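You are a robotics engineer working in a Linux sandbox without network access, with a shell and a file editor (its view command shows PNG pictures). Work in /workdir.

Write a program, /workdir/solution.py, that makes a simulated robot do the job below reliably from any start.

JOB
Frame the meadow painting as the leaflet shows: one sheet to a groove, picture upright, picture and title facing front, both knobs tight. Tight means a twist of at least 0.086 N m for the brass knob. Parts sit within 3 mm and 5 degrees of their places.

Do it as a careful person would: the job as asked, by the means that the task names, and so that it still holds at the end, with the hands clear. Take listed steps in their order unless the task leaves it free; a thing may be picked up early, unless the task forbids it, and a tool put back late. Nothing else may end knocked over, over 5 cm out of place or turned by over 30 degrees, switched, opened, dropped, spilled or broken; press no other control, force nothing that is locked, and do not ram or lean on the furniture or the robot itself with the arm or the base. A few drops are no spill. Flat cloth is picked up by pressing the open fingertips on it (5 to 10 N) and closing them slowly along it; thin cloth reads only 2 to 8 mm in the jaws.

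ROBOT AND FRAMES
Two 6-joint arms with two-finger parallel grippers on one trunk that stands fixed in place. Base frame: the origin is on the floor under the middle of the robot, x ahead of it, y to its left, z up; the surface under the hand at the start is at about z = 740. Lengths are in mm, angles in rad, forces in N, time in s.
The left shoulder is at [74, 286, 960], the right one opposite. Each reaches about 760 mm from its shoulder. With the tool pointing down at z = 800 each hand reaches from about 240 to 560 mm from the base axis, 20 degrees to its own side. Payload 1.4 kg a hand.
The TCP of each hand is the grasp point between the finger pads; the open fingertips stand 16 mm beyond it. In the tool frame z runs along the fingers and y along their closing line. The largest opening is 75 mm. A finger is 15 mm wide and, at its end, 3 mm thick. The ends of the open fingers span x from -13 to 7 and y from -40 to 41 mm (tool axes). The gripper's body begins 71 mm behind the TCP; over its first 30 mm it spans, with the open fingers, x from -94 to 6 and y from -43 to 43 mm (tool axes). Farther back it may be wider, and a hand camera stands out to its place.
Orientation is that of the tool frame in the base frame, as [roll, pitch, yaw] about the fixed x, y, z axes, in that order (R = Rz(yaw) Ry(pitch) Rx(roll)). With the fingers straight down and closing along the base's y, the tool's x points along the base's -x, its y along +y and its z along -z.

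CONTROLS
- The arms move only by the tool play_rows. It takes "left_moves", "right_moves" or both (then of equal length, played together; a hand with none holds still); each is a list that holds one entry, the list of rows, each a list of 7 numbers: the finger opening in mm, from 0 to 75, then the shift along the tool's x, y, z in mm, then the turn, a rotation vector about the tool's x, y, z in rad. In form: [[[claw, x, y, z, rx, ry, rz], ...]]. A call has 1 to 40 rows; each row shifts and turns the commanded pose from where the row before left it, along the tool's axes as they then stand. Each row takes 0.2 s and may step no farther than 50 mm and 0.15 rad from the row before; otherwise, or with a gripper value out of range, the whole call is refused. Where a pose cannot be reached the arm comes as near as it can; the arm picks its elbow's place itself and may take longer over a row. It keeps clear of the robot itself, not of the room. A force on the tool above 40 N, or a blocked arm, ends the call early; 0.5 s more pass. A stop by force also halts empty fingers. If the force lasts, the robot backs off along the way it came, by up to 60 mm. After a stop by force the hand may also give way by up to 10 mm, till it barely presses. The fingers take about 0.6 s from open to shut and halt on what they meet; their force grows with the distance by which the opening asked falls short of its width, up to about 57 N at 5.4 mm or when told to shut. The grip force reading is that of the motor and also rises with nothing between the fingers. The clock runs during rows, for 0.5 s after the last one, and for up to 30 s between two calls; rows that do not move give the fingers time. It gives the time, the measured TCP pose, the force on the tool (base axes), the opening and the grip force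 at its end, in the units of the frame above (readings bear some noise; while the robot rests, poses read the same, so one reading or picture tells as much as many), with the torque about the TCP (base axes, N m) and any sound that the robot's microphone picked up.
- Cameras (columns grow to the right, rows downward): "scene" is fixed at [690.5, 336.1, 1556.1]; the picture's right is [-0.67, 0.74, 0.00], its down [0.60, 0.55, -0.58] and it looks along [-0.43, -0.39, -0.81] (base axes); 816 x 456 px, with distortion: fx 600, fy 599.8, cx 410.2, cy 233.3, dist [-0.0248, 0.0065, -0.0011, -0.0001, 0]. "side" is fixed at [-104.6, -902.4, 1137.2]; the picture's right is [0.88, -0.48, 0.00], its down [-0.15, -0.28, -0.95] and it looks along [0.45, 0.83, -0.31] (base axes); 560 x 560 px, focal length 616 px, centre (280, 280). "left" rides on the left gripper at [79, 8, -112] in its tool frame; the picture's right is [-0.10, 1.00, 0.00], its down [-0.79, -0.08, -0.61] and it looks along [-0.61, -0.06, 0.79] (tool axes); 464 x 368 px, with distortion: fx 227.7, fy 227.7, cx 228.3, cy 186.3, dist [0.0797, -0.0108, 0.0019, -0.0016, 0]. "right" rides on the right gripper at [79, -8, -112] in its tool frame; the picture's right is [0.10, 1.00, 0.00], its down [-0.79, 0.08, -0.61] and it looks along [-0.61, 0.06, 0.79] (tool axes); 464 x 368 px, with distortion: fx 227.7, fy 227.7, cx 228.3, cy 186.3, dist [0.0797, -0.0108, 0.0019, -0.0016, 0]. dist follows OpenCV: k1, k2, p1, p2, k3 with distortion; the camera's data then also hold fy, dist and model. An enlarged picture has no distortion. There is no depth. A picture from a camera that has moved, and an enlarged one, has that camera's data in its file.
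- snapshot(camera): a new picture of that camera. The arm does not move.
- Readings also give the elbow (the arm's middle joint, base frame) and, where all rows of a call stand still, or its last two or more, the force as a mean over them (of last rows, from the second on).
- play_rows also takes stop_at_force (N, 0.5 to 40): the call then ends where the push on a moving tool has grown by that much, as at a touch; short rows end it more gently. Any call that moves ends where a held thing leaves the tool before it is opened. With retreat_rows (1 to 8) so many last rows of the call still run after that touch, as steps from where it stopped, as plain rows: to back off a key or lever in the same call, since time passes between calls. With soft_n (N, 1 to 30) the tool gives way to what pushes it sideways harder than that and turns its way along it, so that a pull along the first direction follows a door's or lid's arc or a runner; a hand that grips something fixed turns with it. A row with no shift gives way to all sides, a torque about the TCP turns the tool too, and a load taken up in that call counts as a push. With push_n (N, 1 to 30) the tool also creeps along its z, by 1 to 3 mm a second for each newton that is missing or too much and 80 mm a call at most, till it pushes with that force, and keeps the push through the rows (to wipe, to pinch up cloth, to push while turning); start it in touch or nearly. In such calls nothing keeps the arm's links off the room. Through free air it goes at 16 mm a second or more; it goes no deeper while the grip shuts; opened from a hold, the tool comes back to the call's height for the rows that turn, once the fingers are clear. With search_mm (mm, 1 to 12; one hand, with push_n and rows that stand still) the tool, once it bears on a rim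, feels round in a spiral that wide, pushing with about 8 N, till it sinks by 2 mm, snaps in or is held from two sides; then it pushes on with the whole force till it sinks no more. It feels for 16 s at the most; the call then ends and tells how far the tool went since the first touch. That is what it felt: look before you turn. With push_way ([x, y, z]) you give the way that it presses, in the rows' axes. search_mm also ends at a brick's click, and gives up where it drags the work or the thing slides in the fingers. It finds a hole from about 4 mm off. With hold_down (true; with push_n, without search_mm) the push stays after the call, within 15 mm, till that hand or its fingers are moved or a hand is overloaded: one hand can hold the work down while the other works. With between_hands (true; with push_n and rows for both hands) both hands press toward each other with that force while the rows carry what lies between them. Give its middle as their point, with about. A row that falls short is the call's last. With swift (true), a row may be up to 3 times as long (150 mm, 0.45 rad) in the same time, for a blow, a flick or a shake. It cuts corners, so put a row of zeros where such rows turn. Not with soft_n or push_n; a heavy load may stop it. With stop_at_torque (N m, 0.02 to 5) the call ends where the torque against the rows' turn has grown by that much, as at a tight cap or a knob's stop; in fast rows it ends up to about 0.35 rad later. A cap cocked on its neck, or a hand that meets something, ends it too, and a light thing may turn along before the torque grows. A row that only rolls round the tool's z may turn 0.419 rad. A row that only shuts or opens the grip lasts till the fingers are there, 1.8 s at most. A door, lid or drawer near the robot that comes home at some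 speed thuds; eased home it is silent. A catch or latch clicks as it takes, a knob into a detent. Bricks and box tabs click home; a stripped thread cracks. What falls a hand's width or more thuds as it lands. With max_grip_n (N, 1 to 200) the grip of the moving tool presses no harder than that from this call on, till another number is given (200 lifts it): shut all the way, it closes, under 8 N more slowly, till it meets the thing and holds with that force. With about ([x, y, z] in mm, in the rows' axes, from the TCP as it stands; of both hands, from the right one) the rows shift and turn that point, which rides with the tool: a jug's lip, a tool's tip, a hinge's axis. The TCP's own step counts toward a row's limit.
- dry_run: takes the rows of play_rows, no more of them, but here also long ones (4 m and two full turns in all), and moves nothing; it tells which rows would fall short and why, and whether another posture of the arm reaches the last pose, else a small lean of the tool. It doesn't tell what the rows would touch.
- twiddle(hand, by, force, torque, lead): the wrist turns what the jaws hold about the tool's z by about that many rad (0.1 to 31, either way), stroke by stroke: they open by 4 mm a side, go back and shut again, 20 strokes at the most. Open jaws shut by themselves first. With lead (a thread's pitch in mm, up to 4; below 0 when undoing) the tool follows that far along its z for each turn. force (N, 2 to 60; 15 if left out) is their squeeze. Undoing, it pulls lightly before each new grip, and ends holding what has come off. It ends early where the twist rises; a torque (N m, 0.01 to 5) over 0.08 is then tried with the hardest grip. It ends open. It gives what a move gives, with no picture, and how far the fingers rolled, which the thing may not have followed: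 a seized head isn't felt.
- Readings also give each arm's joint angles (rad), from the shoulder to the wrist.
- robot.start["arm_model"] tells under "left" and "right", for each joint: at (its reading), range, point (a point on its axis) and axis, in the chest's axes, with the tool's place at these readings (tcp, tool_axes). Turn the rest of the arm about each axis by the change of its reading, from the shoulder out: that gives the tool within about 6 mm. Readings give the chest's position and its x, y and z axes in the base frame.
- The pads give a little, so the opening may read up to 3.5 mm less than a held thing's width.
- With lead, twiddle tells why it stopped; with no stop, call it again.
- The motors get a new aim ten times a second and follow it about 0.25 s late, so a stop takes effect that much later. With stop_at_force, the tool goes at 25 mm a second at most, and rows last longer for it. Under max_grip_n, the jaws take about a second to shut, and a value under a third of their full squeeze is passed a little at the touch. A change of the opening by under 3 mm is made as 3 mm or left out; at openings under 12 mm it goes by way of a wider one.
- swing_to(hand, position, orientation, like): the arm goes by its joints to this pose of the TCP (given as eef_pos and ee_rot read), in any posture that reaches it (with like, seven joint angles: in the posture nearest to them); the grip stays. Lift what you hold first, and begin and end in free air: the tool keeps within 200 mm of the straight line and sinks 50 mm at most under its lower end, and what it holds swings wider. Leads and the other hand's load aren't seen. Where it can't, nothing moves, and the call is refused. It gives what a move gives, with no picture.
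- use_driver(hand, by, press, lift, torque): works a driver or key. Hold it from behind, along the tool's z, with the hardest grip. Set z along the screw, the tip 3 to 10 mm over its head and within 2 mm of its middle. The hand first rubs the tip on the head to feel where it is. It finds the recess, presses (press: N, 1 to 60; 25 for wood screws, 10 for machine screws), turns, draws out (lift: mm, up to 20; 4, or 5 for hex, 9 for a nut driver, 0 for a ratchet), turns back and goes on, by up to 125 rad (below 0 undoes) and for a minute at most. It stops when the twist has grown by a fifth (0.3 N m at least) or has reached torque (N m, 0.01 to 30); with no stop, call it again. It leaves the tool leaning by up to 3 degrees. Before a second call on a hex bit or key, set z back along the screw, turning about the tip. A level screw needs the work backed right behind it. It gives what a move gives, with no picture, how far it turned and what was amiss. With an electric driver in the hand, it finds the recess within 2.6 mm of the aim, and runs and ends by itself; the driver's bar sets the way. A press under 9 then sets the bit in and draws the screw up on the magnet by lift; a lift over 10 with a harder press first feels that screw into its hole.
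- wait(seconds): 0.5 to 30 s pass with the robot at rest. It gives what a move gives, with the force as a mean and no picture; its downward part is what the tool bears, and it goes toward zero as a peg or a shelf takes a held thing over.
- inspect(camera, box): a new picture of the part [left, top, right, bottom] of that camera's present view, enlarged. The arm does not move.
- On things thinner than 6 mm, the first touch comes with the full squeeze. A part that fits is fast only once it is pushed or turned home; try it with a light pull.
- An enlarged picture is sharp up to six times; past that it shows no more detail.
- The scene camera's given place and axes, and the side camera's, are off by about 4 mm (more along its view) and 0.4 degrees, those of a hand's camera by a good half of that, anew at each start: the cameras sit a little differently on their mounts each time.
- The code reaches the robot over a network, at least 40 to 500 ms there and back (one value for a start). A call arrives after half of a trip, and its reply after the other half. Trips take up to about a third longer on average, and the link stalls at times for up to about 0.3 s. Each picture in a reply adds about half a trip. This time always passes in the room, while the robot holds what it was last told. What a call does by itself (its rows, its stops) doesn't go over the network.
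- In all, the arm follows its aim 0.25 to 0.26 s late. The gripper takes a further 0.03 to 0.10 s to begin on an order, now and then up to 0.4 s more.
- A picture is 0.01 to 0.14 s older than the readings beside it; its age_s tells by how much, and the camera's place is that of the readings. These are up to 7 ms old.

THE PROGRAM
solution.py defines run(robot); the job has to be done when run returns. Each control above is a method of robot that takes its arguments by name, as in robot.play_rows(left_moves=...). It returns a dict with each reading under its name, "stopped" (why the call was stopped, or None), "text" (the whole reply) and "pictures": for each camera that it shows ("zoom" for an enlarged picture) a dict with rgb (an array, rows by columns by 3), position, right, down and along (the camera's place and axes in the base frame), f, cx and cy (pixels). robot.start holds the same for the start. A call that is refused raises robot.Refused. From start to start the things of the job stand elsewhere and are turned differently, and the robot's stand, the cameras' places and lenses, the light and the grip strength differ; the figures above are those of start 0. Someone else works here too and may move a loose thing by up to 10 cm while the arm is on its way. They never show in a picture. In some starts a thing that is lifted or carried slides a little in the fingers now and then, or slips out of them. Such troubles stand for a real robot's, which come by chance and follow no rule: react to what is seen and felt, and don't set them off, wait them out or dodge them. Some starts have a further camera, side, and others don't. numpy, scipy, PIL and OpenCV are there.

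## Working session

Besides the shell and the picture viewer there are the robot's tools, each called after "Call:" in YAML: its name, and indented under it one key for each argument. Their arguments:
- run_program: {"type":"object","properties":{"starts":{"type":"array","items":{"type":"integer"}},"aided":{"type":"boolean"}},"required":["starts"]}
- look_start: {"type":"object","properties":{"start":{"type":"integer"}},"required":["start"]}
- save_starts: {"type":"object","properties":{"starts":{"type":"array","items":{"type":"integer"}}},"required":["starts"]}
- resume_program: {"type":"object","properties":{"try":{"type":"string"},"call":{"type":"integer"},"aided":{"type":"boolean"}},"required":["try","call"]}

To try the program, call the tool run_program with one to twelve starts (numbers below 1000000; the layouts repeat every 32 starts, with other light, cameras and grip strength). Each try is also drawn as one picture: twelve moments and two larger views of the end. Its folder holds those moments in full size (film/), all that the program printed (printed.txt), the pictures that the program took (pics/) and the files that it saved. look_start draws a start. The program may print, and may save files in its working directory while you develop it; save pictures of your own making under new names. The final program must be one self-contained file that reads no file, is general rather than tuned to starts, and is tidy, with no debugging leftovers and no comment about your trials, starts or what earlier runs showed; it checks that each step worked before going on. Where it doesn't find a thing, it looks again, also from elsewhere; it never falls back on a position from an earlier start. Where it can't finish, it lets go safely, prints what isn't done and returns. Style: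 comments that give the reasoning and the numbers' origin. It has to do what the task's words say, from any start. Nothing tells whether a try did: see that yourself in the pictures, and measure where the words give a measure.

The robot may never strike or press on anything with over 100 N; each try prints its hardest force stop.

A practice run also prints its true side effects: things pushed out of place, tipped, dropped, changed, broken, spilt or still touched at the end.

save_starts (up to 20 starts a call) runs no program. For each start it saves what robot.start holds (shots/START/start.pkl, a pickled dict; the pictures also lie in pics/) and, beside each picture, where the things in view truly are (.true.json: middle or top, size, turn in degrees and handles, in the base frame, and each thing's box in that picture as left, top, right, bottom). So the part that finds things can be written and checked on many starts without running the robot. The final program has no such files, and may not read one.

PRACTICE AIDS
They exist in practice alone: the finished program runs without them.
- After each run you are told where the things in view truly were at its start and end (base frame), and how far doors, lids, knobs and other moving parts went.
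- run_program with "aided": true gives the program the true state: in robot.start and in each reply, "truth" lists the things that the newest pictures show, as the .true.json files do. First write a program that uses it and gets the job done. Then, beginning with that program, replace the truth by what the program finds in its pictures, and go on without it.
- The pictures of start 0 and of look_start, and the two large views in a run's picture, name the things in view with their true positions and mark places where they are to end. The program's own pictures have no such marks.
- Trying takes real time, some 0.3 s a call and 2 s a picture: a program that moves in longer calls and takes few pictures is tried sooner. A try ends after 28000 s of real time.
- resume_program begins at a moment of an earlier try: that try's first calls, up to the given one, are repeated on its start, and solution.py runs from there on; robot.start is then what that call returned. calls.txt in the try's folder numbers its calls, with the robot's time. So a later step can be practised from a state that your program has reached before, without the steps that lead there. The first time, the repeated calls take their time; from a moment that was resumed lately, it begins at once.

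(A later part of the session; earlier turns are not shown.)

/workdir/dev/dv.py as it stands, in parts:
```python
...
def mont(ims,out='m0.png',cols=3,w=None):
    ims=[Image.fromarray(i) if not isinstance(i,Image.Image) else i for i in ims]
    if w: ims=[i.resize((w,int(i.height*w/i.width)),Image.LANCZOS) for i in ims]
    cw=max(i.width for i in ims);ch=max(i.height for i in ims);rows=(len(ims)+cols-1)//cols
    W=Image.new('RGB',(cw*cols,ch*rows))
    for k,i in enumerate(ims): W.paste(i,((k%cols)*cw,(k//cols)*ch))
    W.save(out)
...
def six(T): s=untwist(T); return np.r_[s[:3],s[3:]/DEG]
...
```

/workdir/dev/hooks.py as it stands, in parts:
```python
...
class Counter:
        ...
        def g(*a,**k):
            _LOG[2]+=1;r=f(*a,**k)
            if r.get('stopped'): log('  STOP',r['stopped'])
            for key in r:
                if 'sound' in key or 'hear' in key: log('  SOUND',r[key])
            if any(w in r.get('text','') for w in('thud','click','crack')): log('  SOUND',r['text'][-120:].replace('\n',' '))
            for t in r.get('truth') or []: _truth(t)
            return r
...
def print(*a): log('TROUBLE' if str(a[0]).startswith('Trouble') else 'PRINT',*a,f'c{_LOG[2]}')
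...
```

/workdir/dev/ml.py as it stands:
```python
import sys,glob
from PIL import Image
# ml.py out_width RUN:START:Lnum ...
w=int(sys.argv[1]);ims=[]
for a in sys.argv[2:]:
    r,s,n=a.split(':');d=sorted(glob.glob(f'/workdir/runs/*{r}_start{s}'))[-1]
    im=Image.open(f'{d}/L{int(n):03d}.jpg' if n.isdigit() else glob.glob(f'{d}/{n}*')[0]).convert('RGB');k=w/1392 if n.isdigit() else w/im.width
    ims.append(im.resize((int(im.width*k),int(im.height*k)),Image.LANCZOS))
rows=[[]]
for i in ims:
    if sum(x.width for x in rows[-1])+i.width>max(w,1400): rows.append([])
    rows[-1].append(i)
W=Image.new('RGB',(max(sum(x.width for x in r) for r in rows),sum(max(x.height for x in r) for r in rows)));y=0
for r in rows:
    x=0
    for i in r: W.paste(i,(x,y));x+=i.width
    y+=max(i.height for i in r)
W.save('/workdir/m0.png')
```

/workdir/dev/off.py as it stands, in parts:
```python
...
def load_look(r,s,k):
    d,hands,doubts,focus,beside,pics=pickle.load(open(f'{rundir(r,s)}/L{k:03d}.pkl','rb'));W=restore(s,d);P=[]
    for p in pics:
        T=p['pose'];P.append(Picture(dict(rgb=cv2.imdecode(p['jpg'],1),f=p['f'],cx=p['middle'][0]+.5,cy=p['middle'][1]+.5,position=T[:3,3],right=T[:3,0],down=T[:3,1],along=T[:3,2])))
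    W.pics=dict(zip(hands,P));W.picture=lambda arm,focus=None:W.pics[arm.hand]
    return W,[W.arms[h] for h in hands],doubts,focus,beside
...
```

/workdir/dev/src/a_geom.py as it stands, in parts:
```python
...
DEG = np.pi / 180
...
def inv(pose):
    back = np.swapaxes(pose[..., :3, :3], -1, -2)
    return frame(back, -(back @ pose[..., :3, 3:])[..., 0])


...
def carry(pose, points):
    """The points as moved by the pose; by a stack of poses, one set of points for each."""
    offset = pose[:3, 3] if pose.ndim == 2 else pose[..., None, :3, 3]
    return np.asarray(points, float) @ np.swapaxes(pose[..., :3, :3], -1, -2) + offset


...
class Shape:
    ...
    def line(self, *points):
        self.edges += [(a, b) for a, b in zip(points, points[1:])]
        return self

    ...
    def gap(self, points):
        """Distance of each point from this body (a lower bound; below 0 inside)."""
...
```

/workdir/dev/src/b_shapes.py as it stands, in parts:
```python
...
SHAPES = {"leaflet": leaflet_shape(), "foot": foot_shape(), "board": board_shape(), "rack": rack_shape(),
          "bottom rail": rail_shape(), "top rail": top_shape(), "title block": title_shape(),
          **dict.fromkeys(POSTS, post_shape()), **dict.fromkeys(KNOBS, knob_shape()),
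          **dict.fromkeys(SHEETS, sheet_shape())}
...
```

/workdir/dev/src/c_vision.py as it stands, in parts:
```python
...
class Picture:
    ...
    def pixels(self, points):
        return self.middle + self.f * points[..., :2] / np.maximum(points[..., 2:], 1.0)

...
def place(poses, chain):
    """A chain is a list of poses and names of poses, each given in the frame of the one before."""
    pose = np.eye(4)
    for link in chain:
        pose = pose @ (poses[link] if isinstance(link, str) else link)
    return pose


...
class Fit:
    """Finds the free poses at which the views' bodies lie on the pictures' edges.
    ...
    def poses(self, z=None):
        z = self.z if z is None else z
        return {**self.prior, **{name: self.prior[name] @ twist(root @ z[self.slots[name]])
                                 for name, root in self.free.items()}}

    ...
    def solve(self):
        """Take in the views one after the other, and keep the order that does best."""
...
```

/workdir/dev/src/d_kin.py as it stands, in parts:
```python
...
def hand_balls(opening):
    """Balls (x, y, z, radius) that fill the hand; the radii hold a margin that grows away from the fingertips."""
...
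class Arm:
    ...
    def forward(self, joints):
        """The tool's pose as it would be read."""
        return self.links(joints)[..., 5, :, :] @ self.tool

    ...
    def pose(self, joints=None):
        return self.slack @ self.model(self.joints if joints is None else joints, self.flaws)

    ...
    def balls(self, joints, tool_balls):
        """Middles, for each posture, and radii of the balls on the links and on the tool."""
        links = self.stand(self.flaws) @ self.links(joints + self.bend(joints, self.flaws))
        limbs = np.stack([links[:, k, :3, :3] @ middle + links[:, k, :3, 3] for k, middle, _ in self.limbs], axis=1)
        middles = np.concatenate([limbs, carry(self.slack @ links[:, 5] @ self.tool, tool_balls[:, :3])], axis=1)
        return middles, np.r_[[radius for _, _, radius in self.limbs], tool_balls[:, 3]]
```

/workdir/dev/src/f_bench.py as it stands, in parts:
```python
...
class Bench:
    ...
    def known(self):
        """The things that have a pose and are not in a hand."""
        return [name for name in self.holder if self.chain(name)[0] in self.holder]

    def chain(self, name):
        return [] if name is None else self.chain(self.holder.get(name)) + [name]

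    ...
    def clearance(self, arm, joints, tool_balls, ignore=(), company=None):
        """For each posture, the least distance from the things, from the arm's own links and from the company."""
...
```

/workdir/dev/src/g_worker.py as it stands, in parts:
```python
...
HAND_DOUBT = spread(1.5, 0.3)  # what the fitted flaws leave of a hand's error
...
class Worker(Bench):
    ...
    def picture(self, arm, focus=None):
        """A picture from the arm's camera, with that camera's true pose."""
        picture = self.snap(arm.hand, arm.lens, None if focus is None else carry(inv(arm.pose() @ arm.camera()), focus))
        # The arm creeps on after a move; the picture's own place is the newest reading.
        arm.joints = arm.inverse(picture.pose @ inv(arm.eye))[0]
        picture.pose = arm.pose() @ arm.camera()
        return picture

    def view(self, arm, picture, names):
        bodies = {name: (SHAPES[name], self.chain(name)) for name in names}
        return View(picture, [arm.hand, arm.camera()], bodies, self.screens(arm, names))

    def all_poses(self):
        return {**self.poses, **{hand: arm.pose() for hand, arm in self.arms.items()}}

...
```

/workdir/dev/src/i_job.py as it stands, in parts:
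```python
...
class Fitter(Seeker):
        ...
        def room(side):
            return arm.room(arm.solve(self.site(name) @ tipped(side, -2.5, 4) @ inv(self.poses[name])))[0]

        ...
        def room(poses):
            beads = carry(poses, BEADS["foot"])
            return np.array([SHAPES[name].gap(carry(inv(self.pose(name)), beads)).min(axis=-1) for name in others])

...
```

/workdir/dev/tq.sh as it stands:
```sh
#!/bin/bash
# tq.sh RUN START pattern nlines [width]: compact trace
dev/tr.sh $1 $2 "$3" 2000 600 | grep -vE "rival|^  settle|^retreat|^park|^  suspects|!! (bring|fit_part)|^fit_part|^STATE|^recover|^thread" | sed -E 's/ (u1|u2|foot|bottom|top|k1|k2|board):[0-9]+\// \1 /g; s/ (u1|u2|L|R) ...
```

```bash
cd /workdir; cat dev/dv.py | cut -c1-220; cat dev/tr.sh; dev/tq.sh 028 15 "STATE first knob" 75 150
```

```text
# dev helpers (exec after the src files)
import pickle,time,json,sys,os
from PIL import Image,ImageDraw
np.set_printoptions(precision=2, suppress=True, linewidth=200)
def overlay(view,poses,scale=1,text='',col=None):
    view.trace(poses,5);px=view.project(poses)
    im=cv2.resize(view.picture.rgb,None,fx=scale,fy=scale,interpolation=cv2.INTER_CUBIC)
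    off,w=view.match(px,1.2)
    for p,o,k in zip(px,off,w):
        c=(0,200,0) if abs(o)<1 and k>0.3 else (255,0,0)
        cv2.circle(im,(int(round((p[0]+.5)*scale*4-2)),int(round((p[1]+.5)*scale*4-2))),3,col or c,-1,cv2.LINE_AA,2)
    cv2.putText(im,text,(3,14),0,0.45,(0,0,255),1,cv2.LINE_AA)
    return im
def mont(ims,out='m0.png',cols=3,w=None):
    ims=[Image.fromarray(i) if not isinstance(i,Image.Image) else i for i in ims]
    if w: ims=[i.resize((w,int(i.height*w/i.width)),Image.LANCZOS) for i in ims]
    cw=max(i.width for i in ims);ch=max(i.height for i in ims);rows=(len(ims)+cols-1)//cols
    W=Image.new('RGB',(cw*cols,ch*rows))
    for k,i in enumerate(ims): W.paste(i,((k%cols)*cw,(k//cols)*ch))
    W.save(out)
def rpose(r,h): return frame(Rotation.from_euler('xyz',r[h+'_ee_rot']).as_matrix(), r[h+'_eef_pos'])
def six(T): s=untwist(T); return np.r_[s[:3],s[3:]/DEG]
def tpose(t,dz=0): return level(t['centre'][0],t['centre'][1],t['centre'][2]+dz,t['yaw']+90)
def fit_dims(make,dims,fits,rounds=4,sig=None):
    """make(dims)->{name:shape}; fits: list of Fit. Joint GN on dims with per-fit poses marginalised."""
    keys=[k for k in dims if sig is None or k in sig];d0=dict(dims)
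    for it in range(rounds):
        reach=[3,2,1.5,1.2,1.2,1.2,1.2,1.2][min(it,7)]
        H=np.diag([1/(sig[k] if sig else 1.)**2 for k in keys]);g=H@np.array([d0[k]-dims[k] for k in keys])
        shp=make(dims);alt=[make({**dims,k:dims[k]+0.01}) for k in keys]
        for F in fits:
            for v in F.views: v.bodies={n:(shp.get(n.rstrip('0123456789'),s),c) for n,(s,c) in v.bodies.items()}
            F.refine((reach,));found=F.linearise(4);poses=F.poses();A=[];B=[];O=[];W=[]
            for v,(px,rate) in zip(F.views,found):
                if not len(px): continue
                o,w=v.match(px,reach);D=np.zeros((len(px),len(keys)));base=dict(v.points)
                for n,(s,c) in v.bodies.items():
                    b=n.rstrip('0123456789')
                    if b not in shp or not len(base[n]): continue
                    eye=(inv(place(poses,c))@place(poses,v.camera))[:3,3];E=s.outline(eye);P=base[n];d=E[:,1]-E[:,0]
                    t=np.clip(np.einsum('nek,ek->ne',P[:,None]-E[:,0],d)/np.maximum((d*d).sum(1),1e-9),0,1)
                    e=np.linalg.norm(P[:,None]-E[:,0]-t[...,None]*d,axis=2).argmin(1);t=t[np.arange(len(P)),e][:,None]
                    for j,a in enumerate(alt):
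                        E2=a[b].outline(eye);v.points[n]=E2[e,0]*(1-t)+E2[e,1]*t
                        D[:,j]+=((v.project(poses)-px)*v.normals).sum(1)/0.01
                    v.points[n]=base[n]
                A.append(np.einsum('nk,nkd->nd',v.normals,rate));B.append(D);O.append(o);W.append(w/(1+(o/(0.6*reach))**2)**2)
            if not A: continue
            A,B,O,W=map(np.concatenate,(A,B,O,W))
            Haa=np.eye(A.shape[1])+A.T@(A*W[:,None]);Hab=A.T@(B*W[:,None]);ga=A.T@(W*O)-F.z
            H+=B.T@(B*W[:,None])-Hab.T@np.linalg.solve(Haa,Hab);g+=B.T@(W*O)-Hab.T@np.linalg.solve(Haa,ga)
        st=np.linalg.solve(H,g);sd=np.sqrt(np.diag(np.linalg.inv(H)))
        dims={**dims,**{k:dims[k]+s for k,s in zip(keys,st)}}
    print(' '.join(f'{k}={dims[k]:.2f}({s:.2f})' for k,s in zip(keys,sd)))
    return dims
def true_world(tr):
    t={}
    for x in tr: t.setdefault(x['name'],[]).append(x)
    P=dict(foot=tpose(t['frame foot'][0],11),board=tpose(t['frame parts board'][0],11),rack=tpose(t['sheet rack'][0],-6))
    for n,(b,T) in STORED.items(): P[n]=P[b]@T
    return P
def all_truth(n):
    t={}
    for f in glob.glob(f'shots/{n}/pics/*.true.json'):
        for x in json.load(open(f))['things']: t[(x['name'],tuple(x['centre']))]=x
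    return list(t.values())
def truth_bench(B,tr):
    t={x['name']:x for x in tr};P=true_world(tr);flat=spread((3,3,0),(0,0,1))
    for n in('foot','board','rack'): B.put(n,P[n])
    for n,(b,T) in STORED.items(): B.put(n,T,b)
    if 'frame leaflet' in t: L=tpose(t['frame leaflet']);L[2,3]=740;B.put('leaflet',L@shift(-96.5))
    else: B.put('leaflet',level(P['foot'][0,3]+110,P['foot'][1,3],740))
    for n in('bottom rail','title block'):
        if n in t: B.put(n,tpose(t[n])@turn(Y,t[n]['tilt'])@shift(z=-5 if n[0]=='b' else -4))
    return B
import glob
#!/bin/bash
# tr.sh RUN START from-pattern nlines [width]
f=$(ls -d /workdir/runs/*$1_start$2|tail -1)/trace.txt
awk -v p="$3" '$0~p{f=1} f' $f | grep -v "^  sight" | head -${4:-40} | cut -c1-${5:-210}
take right first knob tool[0 -5 19 -116 116 21] c806
 L109 r board 0.54 k1 0.93 k2 0.75 board[-0.1 0.3 0 0 0 0.1] k1[-0.1 -0.3 0 0 0 0]
 width 16.80 of 18.00 54.80 [-0.6 0. -0.9 0. 0.1 -0. ]
line_up right first knob c816
 L110 r+l foot 0.00 u1 0.94 k1 0.72 top 0.96 bottom 0.00 k1[0.2 2.2 -1.1 1.0 0 0]
 at first knob [ -2.2 -4.2 22.7 0.9 -0.9 -119.9]
insert right first knob c820
 L111 r+l foot 0.00 u1 0.96 k1 0.73 top 0.98 bottom 0.00 k1[0.1 0.5 -0.3 0.6 -0.1 0]
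 at first knob [ 0.7 1.3 12.1 0.3 -0.7 -119.9]
 L112 r+l foot 0.00 u1 0.92 k1 0.72 top 0.94 bottom 0.00 k1[-0.3 0.6 0.1 1.9 0 0]
 at first knob [ -0.9 -0.8 9. 0.6 -2. -119.9]
 L113 r+l foot 0.00 u1 0.93 k1 0.73 top 0.97 bottom 0.00 k1[0.4 -0.4 -0.1 -1.2 -0.5 0.1]
 at first knob [ -0.5 0. 11.1 -1.5 0.6 -119.9]
 above 5.05
 L114 r+l foot 0.00 u1 0.79 k1 0.71 top 0.90 bottom 0.00 k1[0 -0.3 0 0.8 0 0]
 at first knob [ -0. -0.4 5.1 -0.2 -0.7 -119.1]
 above 5.12
let_go right first knob foot 14 c847
 L115 r+l foot 0.00 u1 0.90 k1 0.80 top 0.92 bottom 0.00 k1[-1.6 0.2 0.5 0.8 -0.2 0]
screw first knob c851
 L116 r foot 0.25 k1 0.89 top 0.93 foot[-0.3 0.3 0 0 0 0] k1[0.1 0 -0.8 -0.1 0.1 0]
 gap 4.24
 L117 r foot 0.00 k1 0.79 top 0.96 k1[0 0 0 0 0 0]
 gap 4.26
 tq 9.20 0.03
 tq 13.90 0.02
 tq 13.90 0.05
 tq 14.50 0.06
 L118 r foot 0.00 k1 0.89 top 0.97 k1[0.1 0 -0.6 -0.1 0.1 0]
 gap 3.67
 tq 13.10 0.03
 tq 14.30 0.05
 tq 13.50 0.05
 tq 13.70 0.11
 L119 r foot 0.00 k1 0.79 top 0.99 k1[-0.1 0.1 -1.9 -0.1 -0.1 0]
 gap 1.80
 tq 14.20 0.03
 tq 14.50 0.03
 tq 14.80 0.01
 tq 15.40 0.09
 L120 r foot 0.00 k1 0.83 top 0.94 k1[-0.1 0 -1.2 -0.1 -0.1 0]
 gap 0.61
 tq 14.60 0.07
 tq 14.30 0.06
 tq 11.40 0.08
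 L121 r foot 0.00 k1 0.85 top 0.99 k1[0 0 -0.6 0 0 0]
 gap -0.03
 tq 32.60 0.26
 tq 32.10 0.10
 tq 30.40 0.18
 tq 31.60 0.26
 tq 32.90 0.25
take right second knob tool[0 5 19 116 116 -21] c981
 L122 r board 1.00 k2 0.88 board[0.6 -0.2 0 0 0 -0.2] k2[0 -0.2 0 0 0 0.2]
 width 16.80 of 18.00 55.10 [ 0.4 0. -0.3 0. -0.1 -0. ]
line_up right second knob c989
 L123 r+l foot 1.00 u1 0.92 u2 0.93 k2 0.68 top 0.85 bottom 0.88 foot[-0.6 0.5 0 0 0 0.1] k2[-0.2 1.3 1.2 1.0 -0.1 0]
 at second knob [ -2.7 -5.1 21.4 0.7 1. 119.6]
insert right second knob c993
 L124 r+l foot 1.00 u1 0.91 u2 0.94 k2 0.73 top 0.86 bottom 0.81 foot[-0.1 -0.2 0 0 0 0] k2[0 -0.1 0 0 0 0]
 at second knob [ -0.3 -0.6 10.1 0.2 0.4 120.1]
 above 9.87
line_up right second knob True c999
 L125 r+l foot 0.00 u1 0.81 u2 0.81 k2 0.72 top 0.86 bottom 0.00 k2[0.2 0.9 0.3 1.3 -0.9 0.6]
 at second knob [ -3.3 -1.4 21.3 1.7 1. 120.6]
 L126 r+l foot 0.00 u1 0.60 u2 0.74 k2 0.70 top 0.87 bottom 0.00 k2[0 -0.3 -0.1 -0.4 0 0]
 at second knob [ -0. -0.3 10.6 -0.2 -0.1 120.1]
 above 9.47
line_up right second knob True c1009
 L127 r+l foot 0.98 u1 0.95 u2 0.92 k2 0.73 top 0.89 bottom 0.79 foot[0.1 0.6 0 0 0 -0.1] k2[0 -0.1 -0.1 0.2 0 0]
 at second knob [ 1. 0.2 19.2 0.1 0.4 120.2]
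 L128 r+l foot 0.98 u1 0.92 u2 0.90 k2 0.75 top 0.83 bottom 0.91 foot[0.4 0.2 0 0 0 -0.1] k2[0 -0.3 -0.1 -0.4 0 0]
 at second knob [ -0.8 -0.7 10.1 -0.3 -0.1 120.3]
 L129 r+l foot 1.00 u1 0.93 u2 0.91 k2 0.70 top 0.85 bottom 0.84 foot[-0.3 -0.2 0 0 0 0] k2[0 0 0.1 -0.3 0 0]
 at second knob [ 0.2 -0.2 10.2 -0.1 -0.1 120. ]
```

```bash
cd /workdir; dev/tq.sh 028 15 "L129" 22 150; python dev/ml.py 700 028:15:124 028:15:126 028:15:113 028:15:129
```

```text
 L129 r+l foot 1.00 u1 0.93 u2 0.91 k2 0.70 top 0.85 bottom 0.84 foot[-0.3 -0.2 0 0 0 0] k2[0 0 0.1 -0.3 0 0]
 at second knob [ 0.2 -0.2 10.2 -0.1 -0.1 120. ]
 above 9.83
line_up right second knob True c1025
 L130 r+l foot 0.00 u1 0.78 u2 0.93 k2 0.79 top 0.82 bottom 0.00 k2[0 0.3 0.1 0.3 0 0]
 at second knob [ -0.7 -1.7 18.3 0.3 0.7 119.9]
 !! insert the second knob did not go in
TROUBLE Trouble: the second knob did not go in. c1029
locate foot c1031
 confirm foot True [ 447. -144. 762. 0. 0. -0.] -> [ 449. -145. 752.] h-0 lean0 truth ([446.0, -140.0, 751.0], 0.0, 0) None c1035
 L131 confirm foot 0.88 u1 0.79 u2 0.81 k1 0.85 top 0.87 bottom 0.84 foot[1.2 2.9 0 0 0 0.1]
line_up right second knob c1035
 L132 r+l foot 0.00 u1 0.63 u2 0.89 k2 0.60 top 0.79 bottom 0.69 k2[0 2.3 0.4 4.5 -0.1 -0.2]
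 at second knob [-0.4 0.9 21.8 4.1 2.9 79.3]
insert right second knob c1040
 L133 r+l foot 0.00 u1 0.54 u2 0.84 k2 0.61 top 0.81 bottom 0.75 k2[0 0.1 0 0.3 0 0]
 at second knob [-1.8 -1.2 11. 0.3 0.5 79.9]
 L134 r+l foot 0.00 u1 0.81 u2 0.82 k2 0.61 top 0.73 bottom 0.76 k2[0.1 -0.6 -0.2 0 -0.2 -0.1]
 at second knob [ 0.5 0.2 11.6 0.2 -0.3 80.1]
 above 10.42
line_up right second knob True c1054
 L135 r+l foot 0.00 u1 0.98 u2 0.83 k2 0.65 top 0.76 bottom 0.00 k2[0 0.8 0.5 0.2 0 0]
```

View /workdir/m0.png

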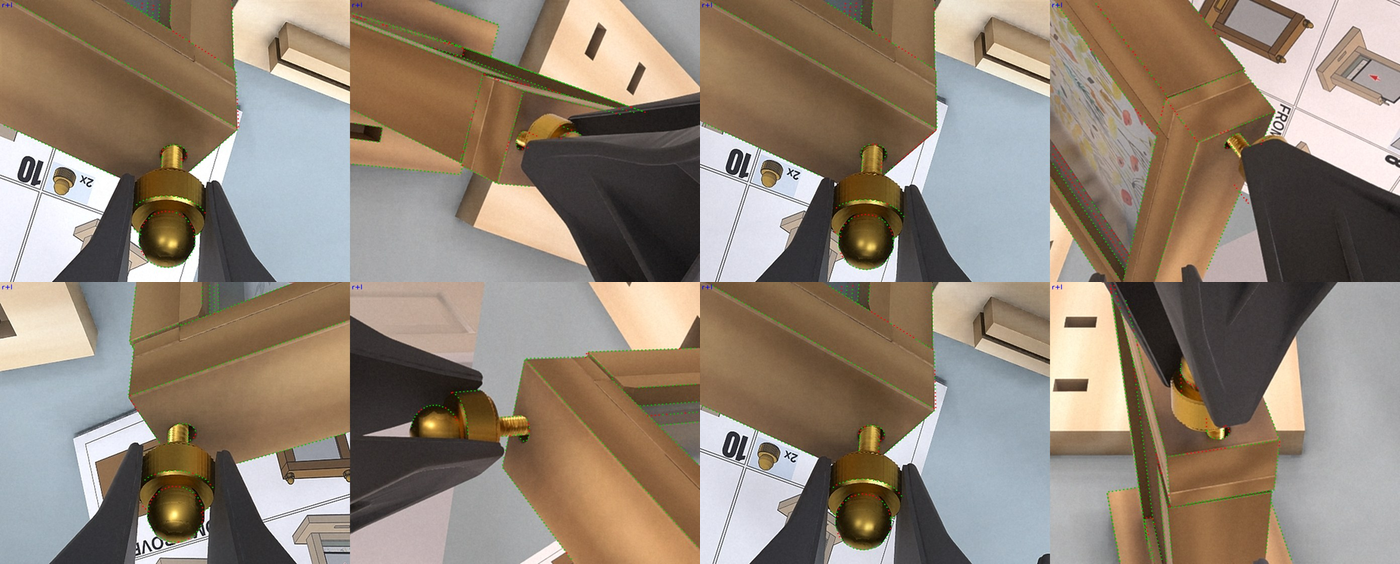

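```bash
cd /workdir; d=$(ls -d runs/028_start15); ls $d | grep -v "^L" | head -30; ls $d/film; sed -n '993,1000p' $d/calls.txt | cut -c1-260; dev/tr.sh 028 15 "line_up right second knob c989" 14 200
```

```text
calls.txt
film
film.png
jd.pkl
pics
printed.txt
solution.py
state_1035.pkl
state_118.pkl
state_147.pkl
state_201.pkl
state_275.pkl
state_324.pkl
state_492.pkl
state_556.pkl
state_562.pkl
state_572.pkl
state_633.pkl
state_764.pkl
state_806.pkl
state_981.pkl
trace.txt
00_0s.png
01_81s.png
02_192s.png
03_287s.png
04_583s.png
05_886s.png
06_1214s.png
07_1665s.png
08_2289s.png
09_2539s.png
10_2778s.png
11_2908s.png
993 2187.4 s inspect
994 2191.4 s play_rows
995 2193.1 s play_rows
996 2193.4 s inspect
997 2193.8 s inspect
998 2198.0 s play_rows
999 2199.8 s play_rows
1000 2201.1 s play_rows
```

```bash
cd /workdir; dev/tr.sh 028 15 "line_up right second knob" 16 200; cat > dev/t27.py <<'E'
exec(open('dev/off.py').read())
W,arms,doubts,focus,beside=load_look('028',15,124)
a=W.arms['right'];print(six(a.pose()),a.joints,a.room(a.joints))
print(W.clearance(a,a.joints[None],hand_balls(17),['second knob']))
for n in W.known(): 
    m,r=a.balls(a.joints[None],hand_balls(17));g=SHAPES[n].gap(carry(inv(W.pose(n)),m[0]))-r
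    if g.min()<25: print(n,g.min(),g.argmin())
print(six(W.poses['first upright']),six(W.poses['second upright']),six(W.poses['top rail']))
p=W.pics['right'].rgb;W2=load_look('028',15,113)[0];W3=load_look('028',15,112)[0];W4=load_look('028',15,129)[0]
mont([cv2.resize(x,None,fx=3,fy=3,interpolation=cv2.INTER_CUBIC) for x in (p[170:330,150:310],W3.pics['right'].rgb[170:330,150:310],W4.pics['right'].rgb[170:330,150:310])],cols=3)
E
. dev/env; python dev/t27.py
```

```text
line_up right second knob  c989
  L123 r+l foot:74/1.00 u1:120/0.92 u2:135/0.93 k2:43/0.68 top:266/0.85 bottom:51/0.88 foot[-0.6 0.5 0 0 0 0.1] u1[-0.8 0.1 0 0 0.4 -2.8] u2[-0.4 0.1 0.1 -0.2 -0.6 0.2] k2[-0.2 1.3 1.2 1.0 -0.1 0] R[0
    at second knob [ -2.7  -5.1  21.4   0.7   1.  119.6]
insert right second knob  c993
  settle 0.60 [0.3 0.2 0.6] trim [0.3 0.5 0.2] c995
  L124 r+l foot:79/1.00 u1:110/0.91 u2:151/0.94 k2:47/0.73 top:241/0.86 bottom:52/0.81 foot[-0.1 -0.2 0 0 0 0] u1[0 0 0 0 0 -0.1] u2[0 0 0 0 0 0] k2[0 -0.1 0 0 0 0] R[0.2 -0.1 0.2 -0.1 0 0] L[0.2 -0.3
    at second knob [ -0.3  -0.6  10.1   0.2   0.4 120.1]
  above 9.87
line_up right second knob  True c999
  L125 r+l foot:0/0.00 u1:99/0.81 u2:117/0.81 k2:42/0.72 top:280/0.86 bottom:0/0.00 u1[0 0 0 0.2 -0.1 0.4] u2[-0.1 -0.1 0 0.1 -0.1 -0.2] k2[0.2 0.9 0.3 1.3 -0.9 0.6] R[0.5 -0.9 -1.0 0 -0.1 -0.1] L[1.2
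    at second knob [ -3.3  -1.4  21.3   1.7   1.  120.6]
  settle 0.60 [ 0.2 -0.1  0. ] trim [0.8 0.2 0.1] c1005
  L126 r+l foot:0/0.00 u1:78/0.60 u2:110/0.74 k2:42/0.70 top:265/0.87 bottom:0/0.00 u1[0 0 0 0.1 0 0.1] u2[0 0 0 0.1 0 0] k2[0 -0.3 -0.1 -0.4 0 0] R[0.1 -0.3 0.5 0 0 0] L[0.3 -0.2 -0.2 0 -0.1 -0.1]
    at second knob [ -0.   -0.3  10.6  -0.2  -0.1 120.1]
  above 9.47
line_up right second knob  True c1009
[458.61 -81.85 967.13 -41.16 154.52   7.22] [ 0.51  0.58  1.14  1.08  1.55 -0.04] 0.459628566804829
[5.24]
second upright 5.236706949315869 13
top rail 10.678519727477305 10
backing board 23.14361963515872 10
window mount 24.529999696058734 10
[ 13.89 -64.55   0.36  -0.2    0.74  -2.03] [ 14.61  63.43   0.54   0.68   0.32 179.92] [ 15.48   0.2  157.07  -0.13  -0.39   0.17]
```

View /workdir/m0.png

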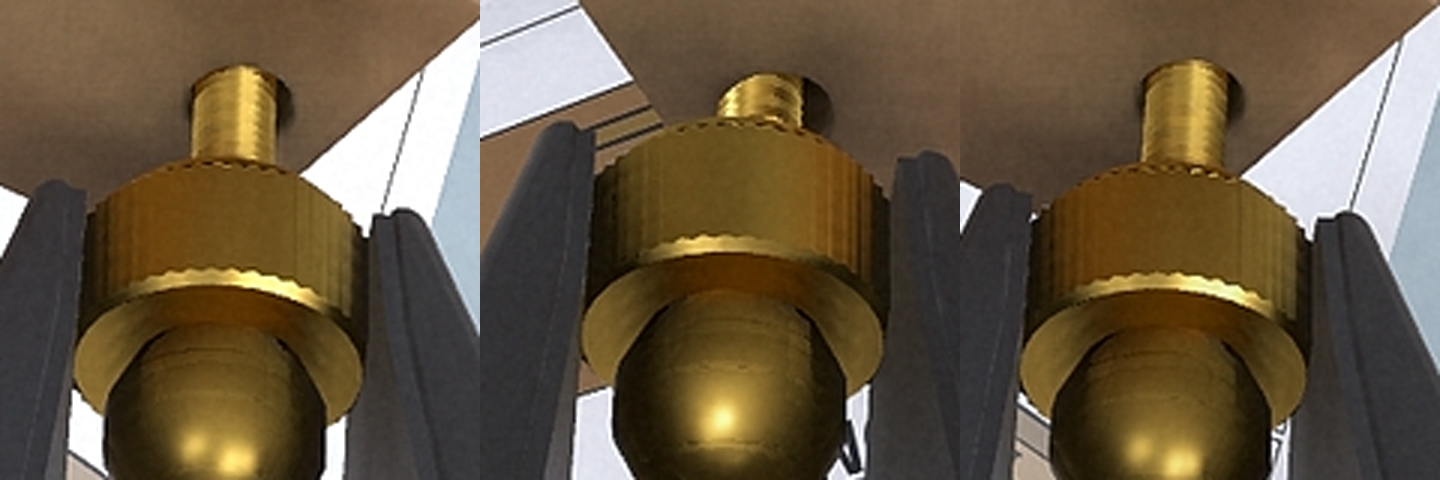

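```bash
cd /workdir; cat > dev/t27.py <<'E'
exec(open('dev/off.py').read())
W,arms,doubts,focus,beside=load_look('028',15,124)
a=W.arms['right'];J=pickle.load(open('runs/028_start15/jd.pkl','rb'))
calls=[l.split() for l in open('runs/028_start15/calls.txt')]
ids=[int(c[0]) for c in calls if c[-1]=='play_rows'];print(len(ids),len(J))
k0=min(range(len(J)),key=lambda k:np.abs(J[k][2]-a.joints).max()+(J[k][0]!='right'))
for h,c,q,f,t in J[k0-2:k0+22]:
    if h=='right': print(a.forward(c)[:3,3].round(1),(a.forward(q)-a.forward(c))[:3,3].round(1),((q-c)/DEG).round(2),f,t)
    else: print('left')
E
. dev/env; python dev/t27.py; python dev/ml.py 700 028:15:film/09 028:15:film/10
```

```text
832 780
[455.9 -78.4 976.2] [ 0.1 -3.2 -0.7] [-0.37 -0.44  0.86 -0.41 -0.04 -0.01] [1.7, 1.0, 0.9] [0.0, 0.01, -0.07]
left
[458.  -76.9 964.9] [-0.3 -0.5 -0.3] [ 0.03  0.33 -0.52  0.61  0.19  0.02] [8.0, 3.2, 3.0] [0.02, 0.07, 0.05]
[458.3 -76.4 965.1] [-0.5 -0.7 -0.8] [-0.02  0.25 -0.28  0.45  0.06 -0.03] [1.5, 0.8, 1.6] [0.02, 0.01, 0.0]
[458.3 -76.4 955.5] [1.  0.2 8.5] [-0.02 -0.57 -0.89  0.58  0.05 -0.02] [2.7, 1.2, 6.1] [-0.02, 0.1, 0.04]
[458.3 -76.6 974.4] [-2.  -1.7  1. ] [-0.08 -0.56  0.65  0.02 -0.06 -0.14] [-2.4, -1.8, -1.6] [0.02, -0.05, -0.02]
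[457.9 -77.1 974.2] [-1.5 -1.2  0.9] [-0.04 -0.39  0.39  0.09  0.01  0.06] [-1.9, -1.4, 0.5] [0.01, -0.03, 0.01]
left
[459.4 -77.  964.6] [-1.  -0.4 -0.1] [-0.06  0.2  -0.37  0.59 -0.27 -0.18] [2.3, 0.7, 1.0] [-0.01, 0.01, 0.05]
[460.2 -76.8 964.6] [-0.9 -0.1 -0. ] [ 0.07  0.05 -0.11  0.31  0.06 -0.05] [2.1, 0.0, 0.3] [0.01, 0.02, -0.02]
[459.7 -76.5 955.3] [ 1.4 -0.6  8.3] [-0.09 -0.76 -0.53  0.28  0.15 -0.05] [-2.6, -1.3, 1.7] [0.03, 0.01, -0.05]
[459.6 -76.6 974.3] [ 0.3 -0.6 -0.9] [-0.04  0.06  0.1  -0.08  0.1  -0.13] [-2.3, -1.2, -1.6] [-0.01, -0.01, -0.03]
left
[458.8 -76.9 974.2] [ 1.3 -0.7 -1. ] [-0.1   0.27 -0.21  0.02  0.12 -0.08] [0.6, 0.0, -0.6] [-0.03, -0.02, -0.01]
left
[458.9 -78.  965. ] [ 0.1 -0.1 -0.8] [ 0.04  0.34 -0.4   0.35  0.13 -0.08] [4.1, 1.0, 2.1] [0.01, 0.05, 0.03]
[459.4 -77.7 965. ] [-0.9 -0.5 -0.7] [ 0.04 -0.17  0.42 -0.15  0.12  0.08] [4.1, 2.2, 1.7] [0.03, 0.06, 0.02]
[460.  -77.5 965.6] [-1.  -0.8  1.3] [ 0.01 -0.46  0.44 -0.11  0.11  0.05] [-3.2, -2.2, -1.4] [-0.02, 0.0, 0.02]
[460.2 -77.1 964.2] [-1.9  0.   0.4] [ 0.18 -0.47  0.65 -0.2   0.21  0.16] [5.8, 2.7, 1.8] [-0.02, 0.06, 0.07]
[460.9 -77.6 964.6] [-1.5 -0.5 -0.5] [ 0.1  -0.31  0.58 -0.17  0.24  0.24] [1.4, 0.4, 0.7] [-0.01, 0.04, 0.01]
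[460.6 -77.9 954.7] [ 0.9 -0.2  9.2] [-0.08 -1.04 -0.25  0.08 -0.04 -0.03] [0.2, 0.1, 4.7] [0.0, 0.05, -0.04]
[460.6 -78.1 973.7] [-2.  -0.9 -1.6] [ 0.02 -0.25  0.7  -0.12 -0.02  0.04] [-1.4, -0.5, -0.5] [0.01, -0.07, 0.01]
[459.1 -78.4 974.2] [-0.4 -0.8 -2. ] [-0.08  0.13  0.21  0.   -0.05 -0.05] [0.0, 0.2, -0.4] [-0.01, 0.01, 0.0]
left
```

View /workdir/m0.png

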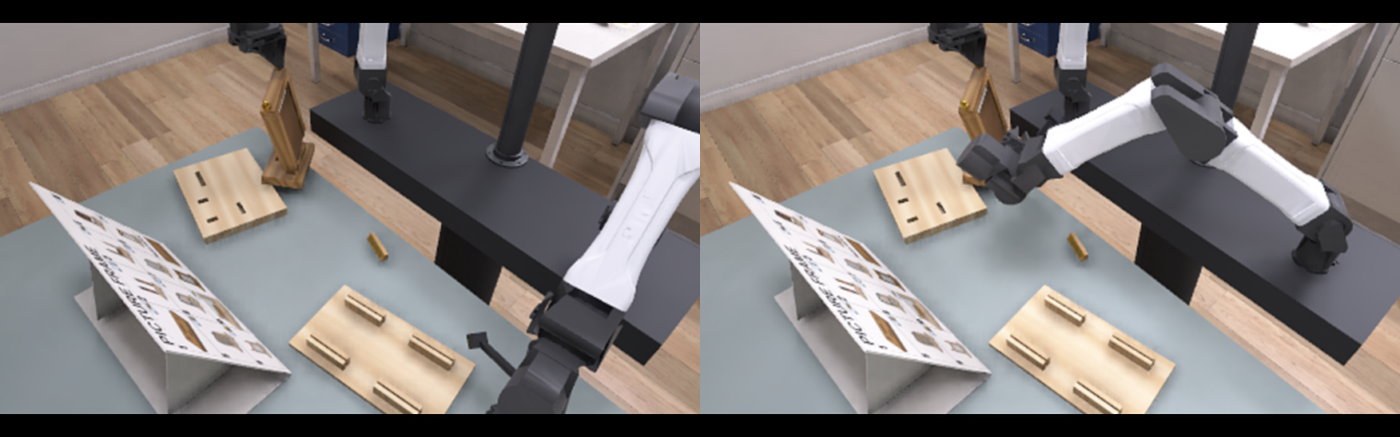

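```bash
cd /workdir
grep -E "^STATE|^  L[0-9]+" runs/028_start15/trace.txt | awk '/STATE/{printf "\n%s %s: ",$2,$3} /^  L/{printf "%s(%s) ",$1,$2}' | cut -c1-420; python dev/ml.py 700 028:15:38 028:15:44 028:15:66 028:15:70 028:15:84 028:15:88
```

```text
L001(confirm) L002(confirm) L003(confirm) L004(confirm) L005(confirm) L006(confirm) 
first upright: L007(r) L008(r+l) L009(r+l) L010(r+l) L011(r+l) 
second upright: L012(r) L013(r+l) L014(l+r) L015(l+r) L016(l+r) L017(l+r) L018(l+r) L019(l+r) L020(l+r) 
bottom rail: L021(r) L022(r) L023(r) L024(r+l) L025(r+l) L026(r+l) L027(r+l) L028(r+l) L029(r+l) L030(r+l) 
backing board: L031(r) L032(r+l) L033(r+l) L034(r+l) L035(r+l) L036(r+l) L037(r+l) L038(r+l) 
meadow painting: L039(l) L040(l+r) L041(l+r) L042(l+r) L043(l+r) L044(l+r) L045(l+r) L046(l+r) L047(l+r) L048(l+r) L049(l+r) L050(l+r) L051(l+r) L052(l+r) L053(l+r) L054(l+r) L055(l+r) L056(l+r) L057(l+r) L058(l+r) L059(l+r) L060(l+r) L061(l+r) 
window mount: L062(r) L063(r+l) L064(l+r) L065(l+r) L066(l+r) L067(l+r) L068(l+r) L069(confirm) 
window mount: L070(confirm) 
window mount: L071(l+r) L072(confirm) 
window mount: L073(l+r) L074(r+l) L075(l+r) L076(l+r) L077(l+r) L078(l+r) L079(l+r) L080(l+r) L081(l+r) 
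clear pane: L082(r) L083(r+l) L084(r+l) L085(r+l) L086(r+l) L087(r+l) L088(r+l) L089(r+l) L090(r+l) L091(r+l) L092(r+l) L093(r+l) L094(r+l) L095(r+l) L096(r+l) L097(r+l) L098(r+l) L099(r+l) L100(r+l) L101(r+l) 
top rail: L102(r) L103(r+l) L104(r+l) L105(r+l) L106(r+l) L107(r+l) L108(r+l) 
first knob: L109(r) L110(r+l) L111(r+l) L112(r+l) L113(r+l) L114(r+l) L115(r+l) L116(r) L117(r) L118(r) L119(r) L120(r) L121(r) 
second knob: L122(r) L123(r+l) L124(r+l) L125(r+l) L126(r+l) L127(r+l) L128(r+l) L129(r+l) L130(r+l) L131(confirm) 
second knob: L132(r+l) L133(r+l) L134(r+l) L135(r+l) L136(r+l) L137(r+l) L138(r+l) L139(r+l) L140(r+l) L141(r+l) L142(confirm) L143(confirm) L144(confirm) L145(confirm) L146(confirm) L147(confirm) L148(confirm) L149(confirm) L150(confirm) L151(confirm) L152(confirm) L153(confirm) L154(confirm) L155(confirm) L156(confirm) L157(confirm) L158(confirm) L159(confirm) L160(confirm) L161(confirm) L162(confirm) L163(confirm)
```

View /workdir/m0.png

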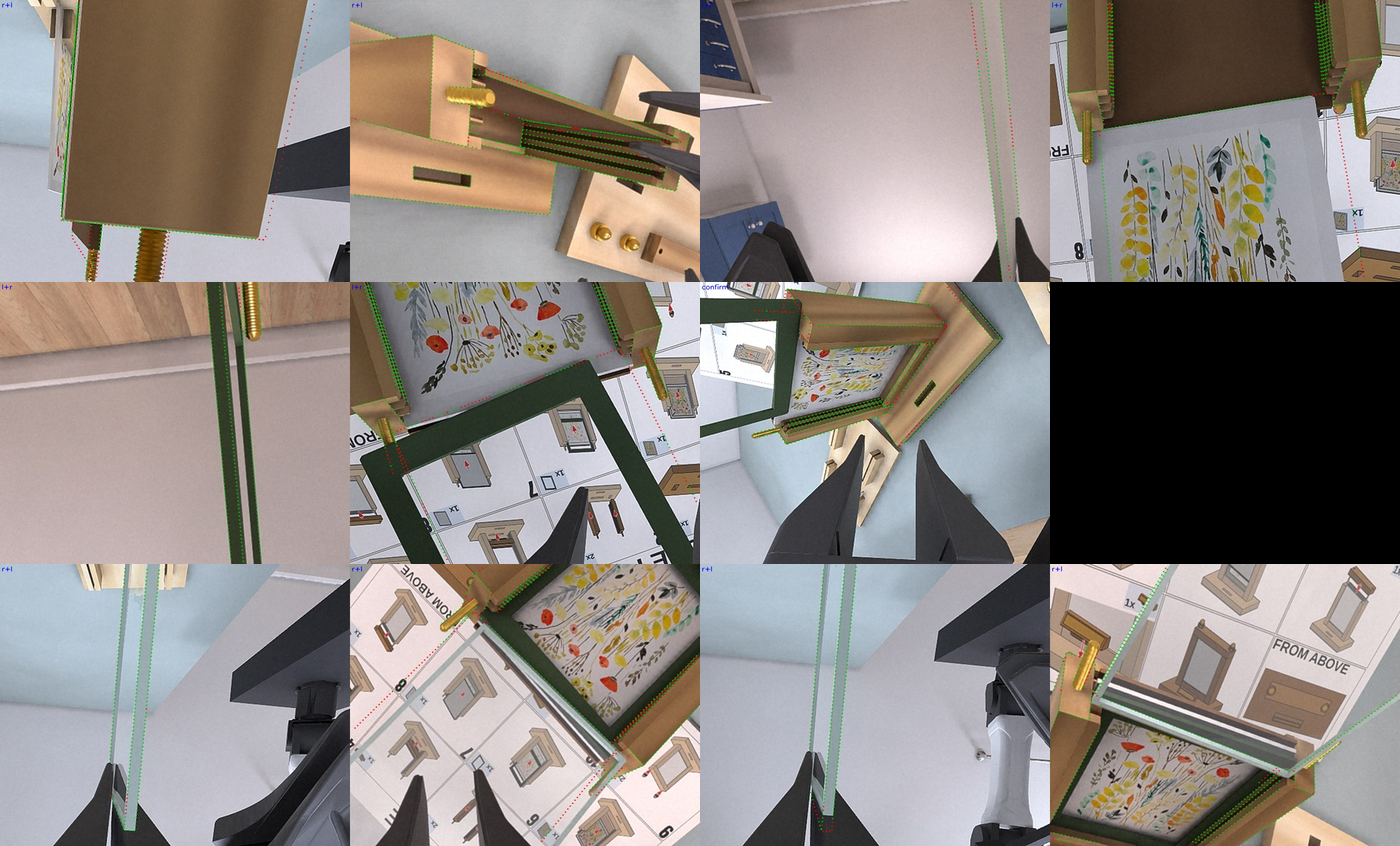

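```bash
cd /workdir; dev/tq.sh 028 15 "STATE meadow" 16 150; echo; dev/tq.sh 028 15 "STATE window" 22 150;  echo; dev/tq.sh 028 15 "STATE clear" 9 150
```

```text
take left meadow tool[0 9 145 84 84 -59] c324
 L039 l rack:69/0.81 rack[0.6 0.8 0 0 0 0]
 width 1.00 of 2.00 55.10 [ 0.6 -0. -0.4 -0. -0.1 0. ]
line_up left meadow c334
 L040 l+r foot 0.00 u1 0.72 u2 0.86 meadow:254/0.80 bottom 0.00 meadow[-1.7 0.5 0.8 -0.2 0.2 0.3]
 at meadow [-31.4 -2.9 156. 0.1 0.3 0.8]
 L041 l+r foot 0.00 u1 0.77 u2 0.98 meadow:226/0.74 bottom 0.00 meadow[0 0 0 0.1 0 0]
 at meadow [ 0.5 -4.1 150.4 -3.3 0.2 -0.7]
 L042 l+r foot 0.00 u1 0.79 u2 0.99 meadow:231/0.76 bottom 0.00 meadow[0 0.5 0.3 0.1 0 0]
 at meadow [ 0.2 -3.5 148.2 -3.6 0.5 -0.4]
 L043 l+r foot 0.00 u1 0.78 u2 0.99 meadow:268/0.79 bottom 0.00 meadow[0.6 7.5 0.8 0 0 -0.3]
 at meadow [ -1.2 4.4 148.9 -3.5 0.6 -0.1]
 L044 l+r foot 0.00 u1 0.77 u2 0.99 meadow:231/0.78 bottom 0.00 meadow[0.1 0.1 0 0 0 0]
 at meadow [ -0.7 -2.3 149.5 -3.4 0.6 -0. ]
 lag -0.12 [ 0.6 -0.2 -0.1] [1.8, -0.3, 1.0]
 lag 17.36 [-1.2 -0.3 17.4] [-2.9, 2.4, 0.3]

take right window tool[0 -28 151 -110 110 30] c492
 L062 r rack:223/0.72 rack[-0.6 -0.6 0 0 0 0]
 width 1.00 of 2.00 55.20 [-0.1 0. -1.1 0. 0.3 -0. ]
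hand_over right window tool[0 51 147 91 91 -52] c503
 L063 r+l window:145/0.91 window[0.1 0.7 1.4 0.1 -0.1 0.1]
 width 1.00 of 2.00 55.20 [ 0. 0. -0.5 0. -0.2 -0. ]
line_up left window c516
 L064 l+r foot 0.00 u1 0.98 u2 0.97 window:259/0.81 bottom 0.00 window[-1.5 0.5 -1.2 -0.2 0.1 0.2]
 at window [-31.5 -2.1 154.8 -0.2 0.2 1. ]
 L065 l+r foot 0.00 u1 0.99 u2 0.97 window:221/0.74 bottom 0.00 window[1.0 18.3 -2.7 4.8 -0.3 -0.3]
 at window [ 1.6 14.3 147.9 1.3 0.1 -0.6]
 L066 l+r foot 0.00 u1 0.94 u2 0.97 window:235/0.77 bottom 0.00 window[-0.2 -2.4 1.1 -1.7 0.1 0]
 at window [ -1.3 -4.8 148.3 -5.3 0.6 0.1]
 L067 l+r foot 0.00 u1 0.95 u2 0.97 window:235/0.77 bottom 0.00 window[-0.1 -1.6 0.4 -1.8 0.1 0]
 at window [ 2.1 -5.2 151. -5.6 0.2 -0.1]
 L068 l+r foot 0.00 u1 0.94 u2 1.00 window:249/0.82 bottom 0.00 window[-0.1 -1.7 0.6 -1.1 0.1 0]
 at window [ 1.7 -4.5 151.7 -5.1 0.6 0.2]
 lag 3.04 [ 1.3 -0.1 3. ] [-4.5, 3.1, -2.3]
 lag 13.76 [-0.2 -3.9 13.8] [-7.5, 5.6, -2.9]
TROUBLE Trouble: the left hand cannot reach there. c550
locate foot c552
 confirm foot True [ 444. -144. 762. 0. 0. 0.] -> [ 445. -144. 752.] h-0 lean0 truth ([445.0, -140.0, 751.0], 0.0, 0) None c556

take right clear tool[0 13 147 -91 91 52] c633
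 L082 r rack:0/0.00
 width 1.00 of 2.00 54.80 [ 1.2 0. 0.8 0. 0.1 -0. ]
line_up right clear c642
 L083 r+l foot 0.00 u1 0.82 u2 0.72 clear:198/0.78 bottom 1.00 clear[1.0 -5.9 -0.1 0.3 -0.1 0.5]
 at clear [-32.8 -10.2 152.5 -0.4 0.3 -1.3]
 L084 r+l foot 0.00 u1 0.82 u2 0.61 clear:219/0.79 bottom 0.00 clear[0 0.2 0 -0.1 0 0]
 at clear [ 1.4 -1.9 149.3 -4.2 0.3 1.1]
 lag 4.59 [-0.6 2. 4.6] [2.0, 0.0, 2.8]
```

```bash
cd /workdir; cat > dev/t27.py <<'E'
exec(open('dev/off.py').read())
def rect(r,s,k,name,hand,side=-1,sc=3):
    W,arms,doubts,focus,beside=load_look(r,s,k)
    views=[W.view(a,W.pics[a.hand],[*doubts,*beside]) for a in arms]
    fit=Fit(W.all_poses(),{**doubts,**{a.hand:HAND_DOUBT for a in arms}},views).solve();P=fit.poses();v=views[[a.hand for a in arms].index(hand)]
    ys,zs=np.meshgrid(np.arange(62,-62,-1/sc),np.arange(154,-6,-1/sc));pts=np.stack([np.full_like(ys,side),ys,zs],-1)
    px=v.picture.pixels(carry(inv(place(P,v.camera))@place(P,W.chain(name)),pts.reshape(-1,3))).reshape(*ys.shape,2).astype(np.float32)
    im=cv2.remap(v.picture.rgb,px[...,0],px[...,1],cv2.INTER_CUBIC)
    for y in range(-60,61,10): cv2.line(im,(int((62-y)*sc),im.shape[0]-8),(int((62-y)*sc),im.shape[0]),(255,0,0))
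    for z in range(0,151,10): cv2.line(im,(0,int((154-z)*sc)),(8,int((154-z)*sc)),(255,0,0))
    return im
mont([rect('028',15,40,'meadow painting','right'),rect('028',15,63,'window mount','left'),rect('028',15,64,'window mount','right'),rect('028',15,88,'clear pane','left')],cols=4)
E
. dev/env; python dev/t27.py
```

```text
(no output)
```

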